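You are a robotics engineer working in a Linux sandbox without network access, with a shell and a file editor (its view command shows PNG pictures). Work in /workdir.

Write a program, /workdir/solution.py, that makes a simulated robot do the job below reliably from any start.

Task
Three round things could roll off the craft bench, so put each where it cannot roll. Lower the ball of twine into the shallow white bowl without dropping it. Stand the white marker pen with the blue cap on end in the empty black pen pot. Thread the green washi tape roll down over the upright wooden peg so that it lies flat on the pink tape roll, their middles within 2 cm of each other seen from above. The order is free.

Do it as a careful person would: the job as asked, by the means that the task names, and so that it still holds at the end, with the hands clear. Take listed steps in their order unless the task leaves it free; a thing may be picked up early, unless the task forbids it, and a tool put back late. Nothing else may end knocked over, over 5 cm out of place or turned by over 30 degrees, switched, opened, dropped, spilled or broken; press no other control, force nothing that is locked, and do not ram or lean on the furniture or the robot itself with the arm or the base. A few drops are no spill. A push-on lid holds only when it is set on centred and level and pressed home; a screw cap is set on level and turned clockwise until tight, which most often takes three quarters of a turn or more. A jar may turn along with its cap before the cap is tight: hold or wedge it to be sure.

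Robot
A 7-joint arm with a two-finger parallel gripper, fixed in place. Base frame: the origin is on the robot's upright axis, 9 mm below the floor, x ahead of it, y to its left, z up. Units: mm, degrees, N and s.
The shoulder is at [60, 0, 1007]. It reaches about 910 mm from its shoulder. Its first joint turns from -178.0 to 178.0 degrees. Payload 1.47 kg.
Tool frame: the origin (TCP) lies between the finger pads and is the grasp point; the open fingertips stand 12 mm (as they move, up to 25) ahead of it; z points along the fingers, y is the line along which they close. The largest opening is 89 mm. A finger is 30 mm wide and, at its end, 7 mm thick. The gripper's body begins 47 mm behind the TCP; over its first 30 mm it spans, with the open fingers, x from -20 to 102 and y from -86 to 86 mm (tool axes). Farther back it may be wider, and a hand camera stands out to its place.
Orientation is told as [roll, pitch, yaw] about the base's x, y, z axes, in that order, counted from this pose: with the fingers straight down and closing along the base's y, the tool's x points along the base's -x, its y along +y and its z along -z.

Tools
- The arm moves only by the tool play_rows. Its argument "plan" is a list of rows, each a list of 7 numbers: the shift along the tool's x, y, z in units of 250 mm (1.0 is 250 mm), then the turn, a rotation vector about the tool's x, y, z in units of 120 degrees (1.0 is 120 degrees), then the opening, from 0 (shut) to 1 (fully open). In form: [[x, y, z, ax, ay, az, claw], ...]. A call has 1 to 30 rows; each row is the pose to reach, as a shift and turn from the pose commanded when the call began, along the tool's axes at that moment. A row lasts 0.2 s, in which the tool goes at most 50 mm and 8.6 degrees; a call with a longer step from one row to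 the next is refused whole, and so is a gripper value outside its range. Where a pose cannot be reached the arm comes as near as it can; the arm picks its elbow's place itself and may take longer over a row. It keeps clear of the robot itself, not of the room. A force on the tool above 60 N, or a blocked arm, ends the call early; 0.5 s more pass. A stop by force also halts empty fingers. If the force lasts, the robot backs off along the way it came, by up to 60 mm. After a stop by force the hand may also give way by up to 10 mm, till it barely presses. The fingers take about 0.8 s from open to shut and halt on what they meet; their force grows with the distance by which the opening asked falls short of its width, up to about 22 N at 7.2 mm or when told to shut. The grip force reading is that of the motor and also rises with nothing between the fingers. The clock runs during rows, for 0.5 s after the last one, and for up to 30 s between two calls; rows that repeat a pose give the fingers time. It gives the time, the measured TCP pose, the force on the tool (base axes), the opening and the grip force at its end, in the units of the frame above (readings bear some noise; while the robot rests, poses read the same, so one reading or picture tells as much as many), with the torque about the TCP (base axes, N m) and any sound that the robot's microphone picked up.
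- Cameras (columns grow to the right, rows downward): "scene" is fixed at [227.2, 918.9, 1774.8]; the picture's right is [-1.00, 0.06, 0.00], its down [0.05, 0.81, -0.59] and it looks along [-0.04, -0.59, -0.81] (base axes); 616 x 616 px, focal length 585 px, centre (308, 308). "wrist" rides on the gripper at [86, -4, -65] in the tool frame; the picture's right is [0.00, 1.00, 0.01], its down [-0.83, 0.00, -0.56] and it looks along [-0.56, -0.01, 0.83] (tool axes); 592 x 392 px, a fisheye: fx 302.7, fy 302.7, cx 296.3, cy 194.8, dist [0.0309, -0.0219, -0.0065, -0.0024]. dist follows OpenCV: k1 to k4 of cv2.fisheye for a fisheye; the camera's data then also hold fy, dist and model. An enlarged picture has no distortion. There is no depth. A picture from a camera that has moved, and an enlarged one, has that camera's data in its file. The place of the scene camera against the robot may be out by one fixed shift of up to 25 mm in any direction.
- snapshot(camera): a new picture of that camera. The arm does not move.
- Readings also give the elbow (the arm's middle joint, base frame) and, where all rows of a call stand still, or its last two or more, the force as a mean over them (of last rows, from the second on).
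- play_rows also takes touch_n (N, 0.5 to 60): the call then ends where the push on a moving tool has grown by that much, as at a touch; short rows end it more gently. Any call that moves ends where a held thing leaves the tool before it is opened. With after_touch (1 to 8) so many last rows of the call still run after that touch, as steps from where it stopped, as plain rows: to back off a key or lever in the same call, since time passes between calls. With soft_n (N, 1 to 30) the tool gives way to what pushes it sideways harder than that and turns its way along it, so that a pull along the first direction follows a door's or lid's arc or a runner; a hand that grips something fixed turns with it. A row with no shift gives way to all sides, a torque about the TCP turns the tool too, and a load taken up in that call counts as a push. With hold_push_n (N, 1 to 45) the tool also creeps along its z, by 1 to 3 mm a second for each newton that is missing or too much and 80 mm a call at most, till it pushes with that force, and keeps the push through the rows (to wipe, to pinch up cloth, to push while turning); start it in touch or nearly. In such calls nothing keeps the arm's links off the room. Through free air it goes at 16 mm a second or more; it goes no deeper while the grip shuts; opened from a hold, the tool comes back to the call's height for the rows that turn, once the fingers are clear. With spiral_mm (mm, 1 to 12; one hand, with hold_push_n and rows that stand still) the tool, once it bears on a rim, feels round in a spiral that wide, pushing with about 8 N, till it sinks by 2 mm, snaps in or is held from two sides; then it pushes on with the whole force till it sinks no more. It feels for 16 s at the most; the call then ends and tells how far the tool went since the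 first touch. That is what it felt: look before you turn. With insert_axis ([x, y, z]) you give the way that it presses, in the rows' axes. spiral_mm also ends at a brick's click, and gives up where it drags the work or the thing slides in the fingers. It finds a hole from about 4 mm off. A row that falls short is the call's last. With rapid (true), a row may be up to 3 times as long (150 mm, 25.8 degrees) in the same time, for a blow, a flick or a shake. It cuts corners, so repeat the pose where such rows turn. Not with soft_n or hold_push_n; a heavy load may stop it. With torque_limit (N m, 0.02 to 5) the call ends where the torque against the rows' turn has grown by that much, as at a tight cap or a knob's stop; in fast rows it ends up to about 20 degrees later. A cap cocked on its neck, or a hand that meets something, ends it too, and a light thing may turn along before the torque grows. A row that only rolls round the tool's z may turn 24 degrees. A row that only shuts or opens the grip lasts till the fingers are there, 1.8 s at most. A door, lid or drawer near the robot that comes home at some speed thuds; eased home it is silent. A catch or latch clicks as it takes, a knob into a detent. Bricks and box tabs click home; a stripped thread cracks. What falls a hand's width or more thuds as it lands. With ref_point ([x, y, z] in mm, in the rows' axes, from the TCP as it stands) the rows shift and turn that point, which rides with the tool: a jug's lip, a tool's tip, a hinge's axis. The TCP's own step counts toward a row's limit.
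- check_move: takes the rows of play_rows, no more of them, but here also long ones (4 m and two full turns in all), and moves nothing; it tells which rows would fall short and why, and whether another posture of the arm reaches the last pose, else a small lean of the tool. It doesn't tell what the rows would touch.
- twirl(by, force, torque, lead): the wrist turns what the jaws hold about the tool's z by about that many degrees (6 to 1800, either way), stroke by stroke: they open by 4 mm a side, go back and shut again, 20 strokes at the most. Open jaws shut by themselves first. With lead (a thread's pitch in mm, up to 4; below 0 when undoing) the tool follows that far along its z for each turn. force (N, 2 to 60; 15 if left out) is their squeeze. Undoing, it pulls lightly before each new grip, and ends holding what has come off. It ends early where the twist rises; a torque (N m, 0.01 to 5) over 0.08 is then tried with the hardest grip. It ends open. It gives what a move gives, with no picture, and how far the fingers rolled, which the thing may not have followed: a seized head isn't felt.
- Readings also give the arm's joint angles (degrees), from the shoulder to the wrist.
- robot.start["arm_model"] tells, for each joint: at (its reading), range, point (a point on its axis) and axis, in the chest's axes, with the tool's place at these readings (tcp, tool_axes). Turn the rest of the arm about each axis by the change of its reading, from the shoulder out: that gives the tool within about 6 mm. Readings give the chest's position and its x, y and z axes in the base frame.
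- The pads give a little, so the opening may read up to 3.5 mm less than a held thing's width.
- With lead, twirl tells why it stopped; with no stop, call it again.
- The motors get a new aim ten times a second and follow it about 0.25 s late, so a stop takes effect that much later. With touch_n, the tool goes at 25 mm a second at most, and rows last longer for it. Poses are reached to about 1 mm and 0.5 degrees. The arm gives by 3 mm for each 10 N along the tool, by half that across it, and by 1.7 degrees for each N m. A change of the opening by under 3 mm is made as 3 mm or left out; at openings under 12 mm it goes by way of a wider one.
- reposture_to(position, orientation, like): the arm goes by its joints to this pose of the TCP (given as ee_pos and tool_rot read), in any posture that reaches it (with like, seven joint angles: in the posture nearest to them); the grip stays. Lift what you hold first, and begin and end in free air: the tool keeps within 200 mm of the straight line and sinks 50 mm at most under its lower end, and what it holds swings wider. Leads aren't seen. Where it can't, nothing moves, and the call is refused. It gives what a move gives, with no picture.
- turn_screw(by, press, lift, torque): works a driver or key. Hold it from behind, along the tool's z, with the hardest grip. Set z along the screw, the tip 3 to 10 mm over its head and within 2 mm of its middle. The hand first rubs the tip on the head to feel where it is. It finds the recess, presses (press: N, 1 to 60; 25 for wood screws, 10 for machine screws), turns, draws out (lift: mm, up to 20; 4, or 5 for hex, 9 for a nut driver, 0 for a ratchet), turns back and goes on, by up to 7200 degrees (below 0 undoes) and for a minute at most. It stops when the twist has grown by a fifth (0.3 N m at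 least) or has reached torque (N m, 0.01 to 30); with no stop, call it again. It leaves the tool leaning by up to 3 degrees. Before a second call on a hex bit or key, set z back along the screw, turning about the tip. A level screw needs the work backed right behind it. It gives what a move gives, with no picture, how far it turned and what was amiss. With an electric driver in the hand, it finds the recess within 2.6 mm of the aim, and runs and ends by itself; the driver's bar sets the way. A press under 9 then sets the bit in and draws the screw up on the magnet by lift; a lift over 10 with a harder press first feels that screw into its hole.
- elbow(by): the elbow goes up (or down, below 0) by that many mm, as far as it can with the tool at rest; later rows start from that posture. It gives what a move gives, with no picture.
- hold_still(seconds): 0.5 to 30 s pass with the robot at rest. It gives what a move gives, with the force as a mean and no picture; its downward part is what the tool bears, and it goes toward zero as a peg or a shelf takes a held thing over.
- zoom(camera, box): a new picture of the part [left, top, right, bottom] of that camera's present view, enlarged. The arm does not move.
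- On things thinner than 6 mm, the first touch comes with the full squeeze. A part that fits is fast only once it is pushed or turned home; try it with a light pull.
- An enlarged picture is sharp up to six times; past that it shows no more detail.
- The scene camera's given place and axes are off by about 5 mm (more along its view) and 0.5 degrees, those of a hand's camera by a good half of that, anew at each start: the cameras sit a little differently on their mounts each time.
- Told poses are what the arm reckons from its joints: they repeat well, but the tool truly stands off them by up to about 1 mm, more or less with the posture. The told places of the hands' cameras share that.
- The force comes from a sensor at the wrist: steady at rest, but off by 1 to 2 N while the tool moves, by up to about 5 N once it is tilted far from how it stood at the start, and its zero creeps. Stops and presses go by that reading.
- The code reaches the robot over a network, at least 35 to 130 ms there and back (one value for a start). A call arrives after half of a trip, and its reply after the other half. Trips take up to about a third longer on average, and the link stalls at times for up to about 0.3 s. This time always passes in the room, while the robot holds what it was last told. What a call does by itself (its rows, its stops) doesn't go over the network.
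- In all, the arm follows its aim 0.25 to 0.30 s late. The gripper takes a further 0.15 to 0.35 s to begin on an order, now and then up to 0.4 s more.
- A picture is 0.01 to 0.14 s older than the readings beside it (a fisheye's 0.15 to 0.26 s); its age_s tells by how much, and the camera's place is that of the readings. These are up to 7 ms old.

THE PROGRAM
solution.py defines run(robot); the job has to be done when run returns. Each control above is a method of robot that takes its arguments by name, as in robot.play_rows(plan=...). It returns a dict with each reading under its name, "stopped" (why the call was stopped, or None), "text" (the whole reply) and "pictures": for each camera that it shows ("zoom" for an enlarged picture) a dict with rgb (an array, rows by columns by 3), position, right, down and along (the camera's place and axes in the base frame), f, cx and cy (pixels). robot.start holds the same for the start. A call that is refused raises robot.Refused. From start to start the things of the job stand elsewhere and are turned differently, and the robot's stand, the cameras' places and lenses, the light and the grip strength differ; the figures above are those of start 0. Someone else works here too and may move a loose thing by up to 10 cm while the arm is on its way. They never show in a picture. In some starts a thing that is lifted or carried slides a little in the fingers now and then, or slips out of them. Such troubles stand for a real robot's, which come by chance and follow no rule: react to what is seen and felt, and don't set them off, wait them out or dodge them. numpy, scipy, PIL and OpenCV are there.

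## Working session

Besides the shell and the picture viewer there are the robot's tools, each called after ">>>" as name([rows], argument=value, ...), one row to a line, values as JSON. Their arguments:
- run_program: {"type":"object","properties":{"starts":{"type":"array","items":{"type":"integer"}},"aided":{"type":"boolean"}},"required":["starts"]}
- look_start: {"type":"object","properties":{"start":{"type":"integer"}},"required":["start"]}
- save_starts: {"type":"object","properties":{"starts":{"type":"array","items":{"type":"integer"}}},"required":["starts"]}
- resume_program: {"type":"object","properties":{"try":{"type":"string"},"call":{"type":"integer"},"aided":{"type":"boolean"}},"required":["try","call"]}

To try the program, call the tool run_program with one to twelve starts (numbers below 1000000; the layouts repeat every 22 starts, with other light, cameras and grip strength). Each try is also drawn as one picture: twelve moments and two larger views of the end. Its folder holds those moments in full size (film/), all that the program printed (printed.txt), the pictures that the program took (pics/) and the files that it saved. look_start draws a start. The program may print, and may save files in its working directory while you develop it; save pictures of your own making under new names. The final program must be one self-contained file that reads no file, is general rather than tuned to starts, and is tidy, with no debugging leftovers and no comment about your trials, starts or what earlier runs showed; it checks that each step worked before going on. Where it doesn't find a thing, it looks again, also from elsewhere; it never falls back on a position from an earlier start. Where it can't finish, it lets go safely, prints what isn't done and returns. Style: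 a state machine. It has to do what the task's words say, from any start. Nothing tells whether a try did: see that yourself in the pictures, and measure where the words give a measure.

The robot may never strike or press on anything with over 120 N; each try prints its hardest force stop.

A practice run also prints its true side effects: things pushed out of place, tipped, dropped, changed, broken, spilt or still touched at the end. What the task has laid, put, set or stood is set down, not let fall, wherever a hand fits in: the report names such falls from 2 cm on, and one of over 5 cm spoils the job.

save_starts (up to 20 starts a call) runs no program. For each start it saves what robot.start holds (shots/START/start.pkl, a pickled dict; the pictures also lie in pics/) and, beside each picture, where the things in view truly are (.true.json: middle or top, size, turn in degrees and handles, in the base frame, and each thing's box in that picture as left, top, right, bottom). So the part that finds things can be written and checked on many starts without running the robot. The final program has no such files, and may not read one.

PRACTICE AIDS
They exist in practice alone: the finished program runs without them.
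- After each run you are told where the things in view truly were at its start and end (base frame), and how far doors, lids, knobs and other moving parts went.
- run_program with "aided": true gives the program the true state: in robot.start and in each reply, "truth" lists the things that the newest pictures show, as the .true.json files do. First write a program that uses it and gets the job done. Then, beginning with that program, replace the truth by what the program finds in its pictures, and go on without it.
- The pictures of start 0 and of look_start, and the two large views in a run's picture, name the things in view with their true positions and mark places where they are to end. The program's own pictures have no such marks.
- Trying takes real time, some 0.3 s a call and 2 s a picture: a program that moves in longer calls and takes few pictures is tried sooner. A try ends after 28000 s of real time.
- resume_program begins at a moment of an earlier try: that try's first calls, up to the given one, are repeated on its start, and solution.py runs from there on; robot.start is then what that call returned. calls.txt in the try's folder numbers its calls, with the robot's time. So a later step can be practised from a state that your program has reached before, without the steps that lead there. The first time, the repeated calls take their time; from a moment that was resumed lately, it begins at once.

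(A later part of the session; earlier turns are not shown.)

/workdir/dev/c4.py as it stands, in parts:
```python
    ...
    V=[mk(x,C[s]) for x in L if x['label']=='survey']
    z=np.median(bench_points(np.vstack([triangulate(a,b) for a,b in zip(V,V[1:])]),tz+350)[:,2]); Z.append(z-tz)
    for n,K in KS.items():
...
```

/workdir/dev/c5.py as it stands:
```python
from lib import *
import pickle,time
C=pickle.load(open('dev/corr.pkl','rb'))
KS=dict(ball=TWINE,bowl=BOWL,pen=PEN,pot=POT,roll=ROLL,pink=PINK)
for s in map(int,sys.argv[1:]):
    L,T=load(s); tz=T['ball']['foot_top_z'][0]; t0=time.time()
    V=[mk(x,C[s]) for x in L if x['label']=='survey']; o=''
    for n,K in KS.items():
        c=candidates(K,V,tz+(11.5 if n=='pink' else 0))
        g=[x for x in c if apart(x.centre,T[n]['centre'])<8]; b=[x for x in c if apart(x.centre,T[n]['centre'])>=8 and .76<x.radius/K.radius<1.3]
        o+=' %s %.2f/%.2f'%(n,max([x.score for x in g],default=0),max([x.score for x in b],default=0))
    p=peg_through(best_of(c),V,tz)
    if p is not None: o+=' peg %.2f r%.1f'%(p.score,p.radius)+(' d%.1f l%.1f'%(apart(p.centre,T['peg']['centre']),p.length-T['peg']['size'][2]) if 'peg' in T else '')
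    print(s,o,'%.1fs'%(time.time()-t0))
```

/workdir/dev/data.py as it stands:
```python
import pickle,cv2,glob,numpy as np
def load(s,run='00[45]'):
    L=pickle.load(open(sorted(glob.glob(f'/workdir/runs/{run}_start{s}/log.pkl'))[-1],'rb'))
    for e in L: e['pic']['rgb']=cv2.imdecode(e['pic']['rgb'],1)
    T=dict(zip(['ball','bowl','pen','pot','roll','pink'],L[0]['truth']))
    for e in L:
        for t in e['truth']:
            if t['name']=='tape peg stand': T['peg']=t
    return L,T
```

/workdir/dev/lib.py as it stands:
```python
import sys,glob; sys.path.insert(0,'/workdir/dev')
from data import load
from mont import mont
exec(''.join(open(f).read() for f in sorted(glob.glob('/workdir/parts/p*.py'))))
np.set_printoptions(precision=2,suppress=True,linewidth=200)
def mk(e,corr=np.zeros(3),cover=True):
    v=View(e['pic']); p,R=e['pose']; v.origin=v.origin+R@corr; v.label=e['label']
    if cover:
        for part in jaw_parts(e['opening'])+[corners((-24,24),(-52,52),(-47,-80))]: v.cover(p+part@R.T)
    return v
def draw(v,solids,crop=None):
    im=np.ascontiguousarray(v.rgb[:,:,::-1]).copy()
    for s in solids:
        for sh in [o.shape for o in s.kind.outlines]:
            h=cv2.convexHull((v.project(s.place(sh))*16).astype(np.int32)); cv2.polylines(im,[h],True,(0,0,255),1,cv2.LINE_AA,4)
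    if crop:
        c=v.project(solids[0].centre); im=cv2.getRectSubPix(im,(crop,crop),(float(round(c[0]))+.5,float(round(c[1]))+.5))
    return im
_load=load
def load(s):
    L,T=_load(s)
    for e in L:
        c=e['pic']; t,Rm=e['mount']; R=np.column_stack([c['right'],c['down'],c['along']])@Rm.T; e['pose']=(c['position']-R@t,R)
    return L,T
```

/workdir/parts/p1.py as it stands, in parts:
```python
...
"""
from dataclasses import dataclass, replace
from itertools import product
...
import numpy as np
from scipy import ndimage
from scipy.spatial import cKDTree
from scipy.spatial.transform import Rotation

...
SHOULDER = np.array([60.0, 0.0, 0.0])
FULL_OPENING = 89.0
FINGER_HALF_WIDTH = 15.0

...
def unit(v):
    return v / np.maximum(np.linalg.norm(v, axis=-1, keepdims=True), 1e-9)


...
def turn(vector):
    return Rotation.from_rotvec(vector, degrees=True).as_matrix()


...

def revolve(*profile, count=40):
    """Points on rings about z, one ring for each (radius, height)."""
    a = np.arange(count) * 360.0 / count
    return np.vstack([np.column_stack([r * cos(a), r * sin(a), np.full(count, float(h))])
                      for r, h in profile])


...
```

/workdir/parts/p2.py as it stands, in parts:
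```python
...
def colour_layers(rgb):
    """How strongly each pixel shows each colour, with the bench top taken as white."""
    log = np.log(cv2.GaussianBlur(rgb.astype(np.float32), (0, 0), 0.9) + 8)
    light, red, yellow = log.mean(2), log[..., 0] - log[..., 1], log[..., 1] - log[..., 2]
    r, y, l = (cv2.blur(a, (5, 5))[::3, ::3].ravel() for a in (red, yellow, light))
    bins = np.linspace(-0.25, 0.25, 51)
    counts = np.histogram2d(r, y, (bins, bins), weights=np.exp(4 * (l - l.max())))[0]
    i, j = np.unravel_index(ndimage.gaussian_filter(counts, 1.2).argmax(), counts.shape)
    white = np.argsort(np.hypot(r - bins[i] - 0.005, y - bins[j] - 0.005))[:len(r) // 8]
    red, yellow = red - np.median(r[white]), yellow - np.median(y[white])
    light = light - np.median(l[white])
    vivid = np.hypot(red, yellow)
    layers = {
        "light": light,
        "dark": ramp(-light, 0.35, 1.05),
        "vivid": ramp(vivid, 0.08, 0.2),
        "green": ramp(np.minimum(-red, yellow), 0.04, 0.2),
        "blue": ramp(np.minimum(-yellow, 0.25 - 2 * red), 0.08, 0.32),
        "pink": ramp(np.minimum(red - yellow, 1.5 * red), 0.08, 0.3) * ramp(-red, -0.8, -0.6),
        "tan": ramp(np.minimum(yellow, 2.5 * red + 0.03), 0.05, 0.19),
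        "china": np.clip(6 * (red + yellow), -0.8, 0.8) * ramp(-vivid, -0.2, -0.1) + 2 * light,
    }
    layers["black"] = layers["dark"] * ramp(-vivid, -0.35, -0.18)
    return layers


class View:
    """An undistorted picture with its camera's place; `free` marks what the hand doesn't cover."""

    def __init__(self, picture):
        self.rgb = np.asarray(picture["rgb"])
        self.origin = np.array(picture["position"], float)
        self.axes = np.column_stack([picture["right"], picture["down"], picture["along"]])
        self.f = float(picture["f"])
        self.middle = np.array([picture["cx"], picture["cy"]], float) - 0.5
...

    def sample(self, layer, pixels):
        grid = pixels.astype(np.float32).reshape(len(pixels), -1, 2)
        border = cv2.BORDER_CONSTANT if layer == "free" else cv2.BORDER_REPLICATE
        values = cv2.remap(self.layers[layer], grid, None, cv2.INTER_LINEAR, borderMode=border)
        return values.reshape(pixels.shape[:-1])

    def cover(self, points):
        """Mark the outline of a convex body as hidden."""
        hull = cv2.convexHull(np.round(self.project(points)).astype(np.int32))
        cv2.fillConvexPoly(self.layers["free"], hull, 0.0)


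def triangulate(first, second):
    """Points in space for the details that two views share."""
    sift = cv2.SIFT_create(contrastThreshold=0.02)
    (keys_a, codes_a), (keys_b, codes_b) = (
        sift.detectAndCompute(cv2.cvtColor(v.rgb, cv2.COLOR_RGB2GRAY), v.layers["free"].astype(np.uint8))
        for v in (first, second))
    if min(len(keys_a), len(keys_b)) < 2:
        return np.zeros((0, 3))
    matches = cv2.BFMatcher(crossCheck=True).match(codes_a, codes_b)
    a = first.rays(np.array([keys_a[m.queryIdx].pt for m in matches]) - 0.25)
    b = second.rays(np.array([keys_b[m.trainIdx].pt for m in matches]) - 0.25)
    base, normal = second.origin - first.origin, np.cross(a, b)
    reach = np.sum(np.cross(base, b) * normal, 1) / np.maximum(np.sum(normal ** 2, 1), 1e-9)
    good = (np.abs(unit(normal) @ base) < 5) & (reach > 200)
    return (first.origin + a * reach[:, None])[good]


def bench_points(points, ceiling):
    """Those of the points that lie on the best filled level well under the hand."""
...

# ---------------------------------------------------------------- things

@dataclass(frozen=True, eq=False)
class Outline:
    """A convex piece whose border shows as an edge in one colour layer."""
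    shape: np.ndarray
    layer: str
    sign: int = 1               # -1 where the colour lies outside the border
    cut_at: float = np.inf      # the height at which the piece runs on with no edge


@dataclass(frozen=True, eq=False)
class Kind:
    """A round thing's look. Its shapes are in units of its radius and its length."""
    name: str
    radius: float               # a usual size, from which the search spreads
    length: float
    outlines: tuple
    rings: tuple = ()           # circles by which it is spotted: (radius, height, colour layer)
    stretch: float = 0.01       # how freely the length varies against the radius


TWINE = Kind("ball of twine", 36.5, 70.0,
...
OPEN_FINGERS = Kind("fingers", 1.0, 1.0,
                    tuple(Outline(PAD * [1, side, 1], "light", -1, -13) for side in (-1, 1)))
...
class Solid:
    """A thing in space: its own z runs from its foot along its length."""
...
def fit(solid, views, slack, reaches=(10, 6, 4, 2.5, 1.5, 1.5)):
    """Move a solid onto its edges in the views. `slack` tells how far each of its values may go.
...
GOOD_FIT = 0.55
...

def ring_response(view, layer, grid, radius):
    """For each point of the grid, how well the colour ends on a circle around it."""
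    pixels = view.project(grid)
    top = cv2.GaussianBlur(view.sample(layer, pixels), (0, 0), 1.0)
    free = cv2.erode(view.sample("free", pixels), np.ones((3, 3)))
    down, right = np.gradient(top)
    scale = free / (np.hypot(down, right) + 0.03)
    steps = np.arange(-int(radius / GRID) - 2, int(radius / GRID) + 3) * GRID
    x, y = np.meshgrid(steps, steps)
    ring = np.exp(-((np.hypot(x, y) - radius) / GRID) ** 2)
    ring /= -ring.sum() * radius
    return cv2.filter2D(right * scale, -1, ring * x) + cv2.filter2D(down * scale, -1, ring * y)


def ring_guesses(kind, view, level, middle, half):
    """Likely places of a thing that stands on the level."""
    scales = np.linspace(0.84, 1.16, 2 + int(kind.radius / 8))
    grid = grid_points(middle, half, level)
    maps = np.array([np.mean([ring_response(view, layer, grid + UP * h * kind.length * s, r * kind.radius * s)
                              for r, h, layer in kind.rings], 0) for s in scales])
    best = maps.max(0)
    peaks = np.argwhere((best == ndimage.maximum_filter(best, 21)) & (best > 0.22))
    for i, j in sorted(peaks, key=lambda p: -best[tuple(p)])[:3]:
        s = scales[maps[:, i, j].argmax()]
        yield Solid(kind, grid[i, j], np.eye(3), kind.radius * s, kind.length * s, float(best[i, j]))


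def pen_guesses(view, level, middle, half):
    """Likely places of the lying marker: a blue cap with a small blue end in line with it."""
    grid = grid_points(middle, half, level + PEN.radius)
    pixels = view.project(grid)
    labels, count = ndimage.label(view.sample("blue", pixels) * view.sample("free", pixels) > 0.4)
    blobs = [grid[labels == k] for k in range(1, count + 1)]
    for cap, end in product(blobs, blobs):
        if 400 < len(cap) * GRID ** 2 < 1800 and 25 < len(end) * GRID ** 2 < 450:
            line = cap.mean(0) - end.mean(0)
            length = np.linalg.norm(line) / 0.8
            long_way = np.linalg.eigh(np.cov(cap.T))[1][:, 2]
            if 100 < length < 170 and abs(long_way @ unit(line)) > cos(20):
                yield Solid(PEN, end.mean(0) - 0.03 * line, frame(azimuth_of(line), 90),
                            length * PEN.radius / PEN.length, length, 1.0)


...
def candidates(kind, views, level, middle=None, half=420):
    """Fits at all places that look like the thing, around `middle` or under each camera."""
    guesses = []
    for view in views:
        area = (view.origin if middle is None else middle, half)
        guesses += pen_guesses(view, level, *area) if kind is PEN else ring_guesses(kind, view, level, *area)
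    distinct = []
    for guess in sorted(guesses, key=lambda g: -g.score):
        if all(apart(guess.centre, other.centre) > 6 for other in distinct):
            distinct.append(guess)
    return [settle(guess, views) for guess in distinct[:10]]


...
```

View /workdir/view/a.png

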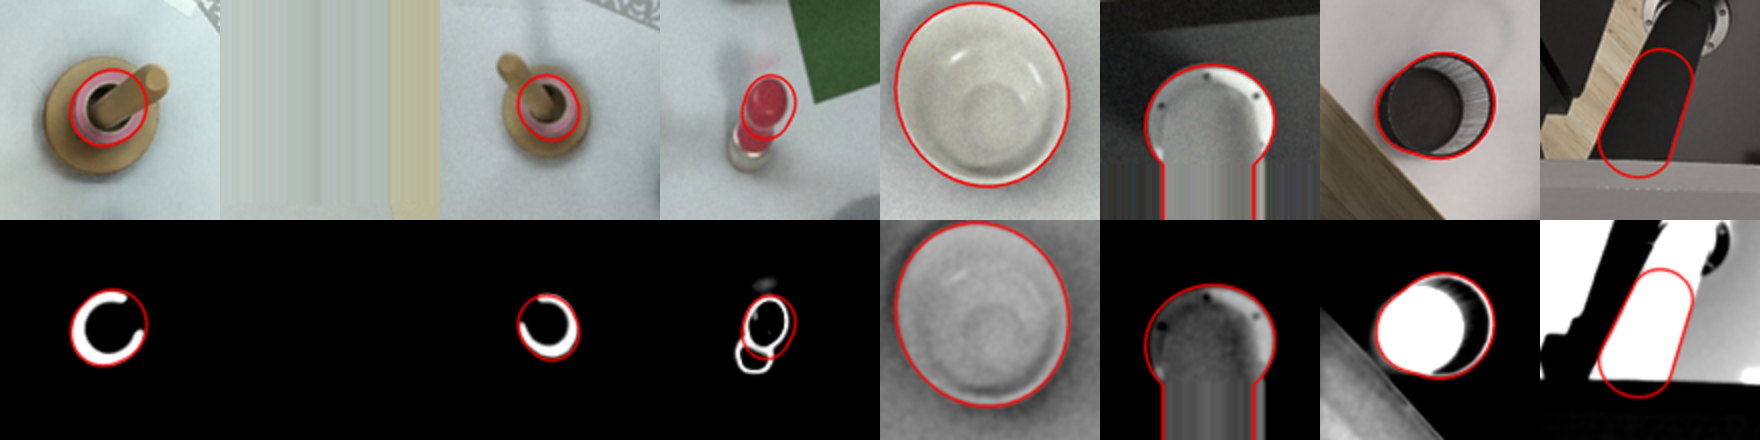

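```bash
cd /workdir; python3 - <<'E'
s=open('parts/p1.py').read()
s=s.replace("from scipy import ndimage\n","from scipy import ndimage\nfrom scipy.optimize import least_squares\n")
s=s.replace('''def revolve(''','''@dataclass(frozen=True, eq=False)
class Pose:
    """A place with three axes, which are the columns of `axes`."""
    point: np.ndarray
    axes: np.ndarray

    def place(self, points):
        return self.point + points @ self.axes.T

    def then(self, other):
        return Pose(self.place(other.point), self.axes @ other.axes)

    def inverse(self):
        return Pose(-self.point @ self.axes, self.axes.T)

    def shifted(self, by):
        return Pose(self.point + by, self.axes)


def revolve(''')
s=s.replace("FULL_OPENING = 89.0\n","REACH = (280.0, 950.0)\nFULL_OPENING = 89.0\n")
open('parts/p1.py','w').write(s)
s=open('parts/p2.py').read()
a=s.index('class View:'); b=s.index('    def sample(')
s=s[:a]+'''def camera_pose(picture):
    return Pose(np.array(picture["position"], float),
                np.column_stack([picture["right"], picture["down"], picture["along"]]))


class View:
    """An undistorted picture with its camera's place; `free` marks what the hand doesn't cover."""

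    def __init__(self, picture, tool=None):
        self.rgb = np.asarray(picture["rgb"])
        self.camera = camera_pose(picture)
        self.tool = tool
        self.f = float(picture["f"])
        self.middle = np.array([picture["cx"], picture["cy"]], float) - 0.5
        self.layers = colour_layers(self.rgb)

    def depth(self, points):
        return np.maximum((points - self.camera.point) @ self.camera.axes[:, 2], 5.0)

    def project(self, points):
        across = (points - self.camera.point) @ self.camera.axes[:, :2]
        return self.middle + self.f * across / self.depth(points)[..., None]

    def rays(self, pixels):
        across = (pixels - self.middle) / self.f
        return unit(across @ self.camera.axes[:, :2].T + self.camera.axes[:, 2])

    def on_level(self, pixels, level):
        rays = self.rays(pixels)
        return self.camera.point + rays * (level - self.camera.point[2]) / rays[:, 2:]

'''+s[b:]
s=s.replace('''    layers = {
        "light": light,''','''    layers = {
        "free": np.ones_like(light),
        "light": light,''')
a=s.index('def triangulate'); b=s.index('# ---------------------------------------------------------------- things')
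s=s[:a]+'''def shared_details(first, second):
    """The pixels at which two views show the same details."""
    sift = cv2.SIFT_create(contrastThreshold=0.02)
    (keys_a, codes_a), (keys_b, codes_b) = (
        sift.detectAndCompute(cv2.cvtColor(v.rgb, cv2.COLOR_RGB2GRAY), v.layers["free"].astype(np.uint8))
        for v in (first, second))
    matches = cv2.BFMatcher(crossCheck=True).match(codes_a, codes_b) if keys_a and keys_b else []
    return (np.reshape([keys_a[m.queryIdx].pt for m in matches], (-1, 2)) - 0.25,
            np.reshape([keys_b[m.trainIdx].pt for m in matches], (-1, 2)) - 0.25)


def detail_heights(first, second, pixels_a, pixels_b):
    """The height at which each pair of rays meets, or nan where the two pass each other by."""
    a, b = first.rays(pixels_a), second.rays(pixels_b)
    base, normal = second.camera.point - first.camera.point, np.cross(a, b)
    drop = -a[:, 2] * np.sum(np.cross(base, b) * normal, 1) / np.maximum(np.sum(normal ** 2, 1), 1e-9)
    meet = (np.abs(unit(normal) @ base) < 7) & (drop > 250) & (drop < 750)
    return np.where(meet, first.camera.point[2] - drop, np.nan)


'''+s[b:]
s=s.replace("view.origin if middle","view.camera.point if middle")
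s=s.replace("""    best = maps.max(0)
""","""    best = maps.max(0) * in_reach(grid)
""").replace("""view.sample("free", pixels) > 0.4)""","""view.sample("free", pixels) * in_reach(grid) > 0.4)""")
s=s.replace('''def ring_response''','''def in_reach(points):
    out = np.linalg.norm((points - SHOULDER)[..., :2], axis=-1)
    return (out > REACH[0]) & (out < REACH[1])


def ring_response''')
s+='''# ---------------------------------------------------------------- calibration

def remount(views, mount):
    for view in views:
        view.camera = view.tool.then(mount)


def mount_by_fingers(views, mount):
    """Shift the camera's mount so that the open fingers show where they are known to be."""
    view = copy(views[0])
    view.layers = colour_layers(np.max([v.rgb for v in views], 0))
    view.camera = mount
    fingers = fit(Solid(OPEN_FINGERS, np.zeros(3), np.eye(3), 1, 1), [view], (5, 5, 5, 0, 0, 0, 0),
                  (12, 8, 6, 4, 3, 2, 1.5, 1, 1))
    return mount.shifted(-fingers.foot) if fingers.score > GOOD_FIT else mount


def calibrate(views, mount):
    """The hand camera's true mount and the bench's height, from a row of overlapping views."""
    mount = mount_by_fingers(views, mount)
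    remount(views, mount)
    pairs = [(a, b, *shared_details(a, b)) for a, b in zip(views, views[1:])]
    heights = [detail_heights(*pair) for pair in pairs]
    every = np.concatenate(heights)
    support = (np.abs(every[:, None] - every) < 4).sum(1)
    if support.max(initial=0) < 25:
        return mount, None
    level = every[support.argmax()]
    flat = [(a, b, p[np.abs(h - level) < 8], q[np.abs(h - level) < 8])
            for (a, b, p, q), h in zip(pairs, heights)]

    def turned(values):
        return Pose(np.zeros(3), turn(values[:3])).then(mount)

    def gaps(values):
        remount(views, turned(values))
        return np.concatenate([3 * values[:3]] + [(a.on_level(p, values[3]) - b.on_level(q, values[3])).ravel()
                                                  for a, b, p, q in flat])

    values = least_squares(gaps, [0, 0, 0, level], loss="cauchy", f_scale=0.7).x
    mount = mount_by_fingers(views, turned(values))
    remount(views, mount)
    return mount, float(values[3])


'''
open('parts/p2.py','w').write(s)
s=open('parts/p1.py').read().replace("from dataclasses","from copy import copy\nfrom dataclasses"); open('parts/p1.py','w').write(s)
s=open('dev/lib.py').read()
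s=s.replace("def mk(e,corr=np.zeros(3),cover=True):","def mk(e,mount=None,cover=True):").replace("v=View(e['pic']); p,R=e['pose']; v.origin=v.origin+R@corr; v.label=e['label']","p,R=e['pose']; v=View(e['pic'],Pose(p,R)); v.label=e['label']\n    if mount is not None: remount([v],Pose(*mount))")
open('dev/lib.py','w').write(s)
s=open('dev/c4.py').read()
s=s.replace("C=pickle.load(open('dev/corr.pkl','rb'))","C={}").replace("V=[mk(x,C[s]) for x in L if x['label']=='survey']","V=[mk(x) for x in L if x['label']=='survey']")
s=s.replace("z=np.median(bench_points(np.vstack([triangulate(a,b) for a,b in zip(V,V[1:])]),tz+350)[:,2]);","m,z=calibrate(V,Pose(*L[0]['mount'])); C[s]=(m.point,m.axes); RR.append(np.r_[m.point-L[0]['mount'][0],Rotation.from_matrix(m.axes@L[0]['mount'][1].T).as_rotvec(degrees=True)]);").replace("Z=[]","Z=[];RR=[]")
s+="pickle.dump(C,open('dev/corr.pkl','wb')); print(np.mean(RR,0),np.std(RR,0))\n"
open('dev/c4.py','w').write(s)
E
python3 dev/c4.py; export OMP_NUM_THREADS=1 OPENBLAS_NUM_THREADS=1; python3 dev/c5.py $(seq 0 10) > /tmp/a & python3 dev/c5.py $(seq 11 21) >/tmp/b; wait; cat /tmp/a /tmp/b
```

```text
[ 1.15 -0.56 -0.28 -1.92 -0.7   1.02 -0.54 -0.   -0.32  0.48 -0.46  0.02  1.02  1.76 -0.93  0.05  1.34  0.42  0.13 -0.69 -0.56  1.75]
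ball  mean [-1.08 -0.18  1.42  3.46  3.52  1.   73.56] sd [0.82 0.56 0.55 0.39 0.42 0.01 5.03] 
       min [-2.81 -1.45  0.17  2.78  2.93  0.98 65.78] max [ 1.11  0.79  2.68  4.34  4.34  1.   81.9 ]
bowl  mean [-1.03  0.07 -0.15 -0.16  0.21  0.99 99.48] sd [0.91 0.73 0.7  0.35 0.31 0.02 6.74] 
       min [-3.37 -1.22 -1.35 -0.72 -0.36  0.93 89.4 ] max [  0.78   1.42   2.1    0.71   0.78   1.   110.73]
pen   mean [-0.53  0.12  0.11  0.21  0.24  0.9  -0.25] sd [1.13 0.82 0.99 0.3  0.65 0.07 0.36] 
       min [-2.83 -1.21 -1.83 -0.34 -1.    0.75 -0.89] max [1.73 1.85 1.76 0.67 1.98 1.   0.52]
pot   mean [-1.3  -0.2  -0.55  0.57 -0.36  0.94 80.53] sd [1.34 0.72 1.28 1.54 2.07 0.14 4.66] 
       min [-5.66 -1.76 -4.17 -4.77 -7.34  0.49 69.55] max [-0.12  1.33  1.15  1.73  1.9   1.   89.25]
roll  mean [-0.73 -0.05  0.24  0.27 -0.02  0.98 44.27] sd [0.89 0.63 0.64 0.34 0.22 0.02 2.58] 
       min [-2.8  -1.11 -0.88 -0.29 -0.38  0.94 40.83] max [ 1.35  0.99  1.19  0.94  0.38  1.   47.69]
pink  mean [-0.82 -0.   -0.05  0.13 -0.05  0.9  44.13] sd [1.01 0.64 0.82 0.33 0.22 0.03 2.58] 
       min [-3.11 -1.16 -1.89 -0.44 -0.43  0.83 40.56] max [ 1.62  1.4   1.29  0.77  0.37  0.93 47.53]
peg   mean [ -0.67  -0.11   0.15 -54.49  -0.35   0.75  17.88] sd [0.71 0.7  0.59 4.91 1.31 0.04 1.75] 
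       min [ -1.79  -1.4   -1.45 -62.05  -3.03   0.66  15.23] max [  1.55   1.06   0.99 -47.36   1.64   0.82  21.5 ]
[-1.92  0.97  2.64  0.04  0.01  0.06] [2.27 1.87 3.03 0.19 0.29 0.23]
0  ball 0.93/0.43 bowl 0.97/0.50 pen 0.98/0.17 pot 0.99/0.31 roll 0.96/0.19 pink 0.85/0.53 peg 0.77 r9.6 d3.1 l1.1 4.9s
1  ball 1.00/0.34 bowl 0.99/0.47 pen 0.97/0.00 pot 0.98/0.27 roll 1.00/0.22 pink 0.85/0.30 peg 0.96 r9.0 d3.5 l-1.2 4.9s
2  ball 1.00/0.38 bowl 1.00/0.71 pen 0.77/0.00 pot 1.00/0.31 roll 1.00/0.22 pink 0.87/0.35 peg 0.92 r8.8 d1.0 l-0.8 5.0s
3  ball 0.98/0.37 bowl 0.98/0.70 pen 0.97/0.48 pot 0.99/0.29 roll 1.00/0.23 pink 0.84/0.35 peg 0.93 r8.9 d0.7 l-3.7 5.0s
4  ball 1.00/0.43 bowl 0.98/0.61 pen 0.99/0.24 pot 1.00/0.42 roll 1.00/0.26 pink 0.87/0.27 peg 0.88 r9.3 d1.5 l-0.8 4.6s
5  ball 1.00/0.39 bowl 0.98/0.78 pen 0.97/0.31 pot 1.00/0.33 roll 0.99/0.24 pink 0.85/0.29 peg 0.94 r8.4 d1.2 l-0.9 4.6s
6  ball 1.00/0.38 bowl 0.90/0.80 pen 0.95/0.00 pot 1.00/0.32 roll 1.00/0.24 pink 0.85/0.27 peg 0.92 r8.8 d3.2 l-0.9 4.7s
7  ball 1.00/0.38 bowl 0.93/0.64 pen 0.98/0.00 pot 1.00/0.33 roll 1.00/0.18 pink 0.86/0.35 peg 0.90 r8.3 d0.9 l-1.5 4.6s
8  ball 1.00/0.34 bowl 0.99/0.67 pen 0.97/0.00 pot 1.00/0.29 roll 1.00/0.22 pink 0.84/0.43 peg 0.95 r9.7 d2.4 l-0.1 4.8s
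9  ball 1.00/0.39 bowl 1.00/0.72 pen 1.00/0.21 pot 1.00/0.20 roll 1.00/0.20 pink 0.87/0.28 peg 0.94 r8.5 d0.8 l-0.8 4.7s
10  ball 1.00/0.46 bowl 0.95/0.63 pen 0.98/0.00 pot 0.95/0.27 roll 1.00/0.28 pink 0.86/0.30 peg 0.82 r8.5 d1.7 l-3.0 4.7s
11  ball 1.00/0.34 bowl 1.00/0.50 pen 0.92/0.26 pot 1.00/0.42 roll 1.00/0.28 pink 0.84/0.42 peg 0.86 r9.0 d0.5 l-0.0 5.2s
12  ball 0.99/0.44 bowl 0.99/0.72 pen 0.96/0.00 pot 0.99/0.39 roll 1.00/0.27 pink 0.87/0.40 peg 0.95 r8.0 d1.9 l-0.5 5.2s
13  ball 0.99/0.38 bowl 0.98/0.69 pen 0.89/0.00 pot 0.93/0.35 roll 0.89/0.25 pink 0.83/0.29 peg 0.94 r8.6 d4.4 l0.4 5.1s
14  ball 1.00/0.33 bowl 1.00/0.81 pen 0.97/0.00 pot 0.98/0.24 roll 1.00/0.19 pink 0.85/0.55 peg 0.77 r9.1 d1.0 l-1.0 5.1s
15  ball 1.00/0.55 bowl 0.84/0.72 pen 0.94/0.00 pot 1.00/0.40 roll 1.00/0.21 pink 0.83/0.33 peg 0.89 r9.8 d0.5 l-0.4 4.6s
16  ball 1.00/0.32 bowl 0.96/0.72 pen 0.99/0.00 pot 1.00/0.18 roll 1.00/0.25 pink 0.85/0.32 peg 0.96 r8.4 d0.6 l-1.1 4.4s
17  ball 0.99/0.36 bowl 1.00/0.47 pen 0.98/0.00 pot 0.99/0.29 roll 1.00/0.26 pink 0.83/0.31 peg 0.95 r9.3 d2.5 l1.4 4.5s
18  ball 1.00/0.36 bowl 0.99/0.53 pen 0.98/0.00 pot 0.95/0.26 roll 1.00/0.17 pink 0.88/0.27 peg 0.98 r8.4 d0.7 l-1.1 4.5s
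19  ball 0.97/0.39 bowl 0.96/0.62 pen 0.96/0.22 pot 0.99/0.28 roll 1.00/0.19 pink 0.86/0.42 peg 0.97 r8.8 d2.3 l-0.1 4.7s
20  ball 0.99/0.36 bowl 0.97/0.50 pen 0.99/0.00 pot 1.00/0.26 roll 1.00/0.24 pink 0.86/0.33 peg 0.98 r8.3 d1.8 l-3.6 4.6s
21  ball 1.00/0.39 bowl 0.97/0.68 pen 1.00/0.27 pot 1.00/0.47 roll 0.98/0.23 pink 0.84/0.34 peg 0.92 r8.6 d1.9 l0.8 4.8s
```

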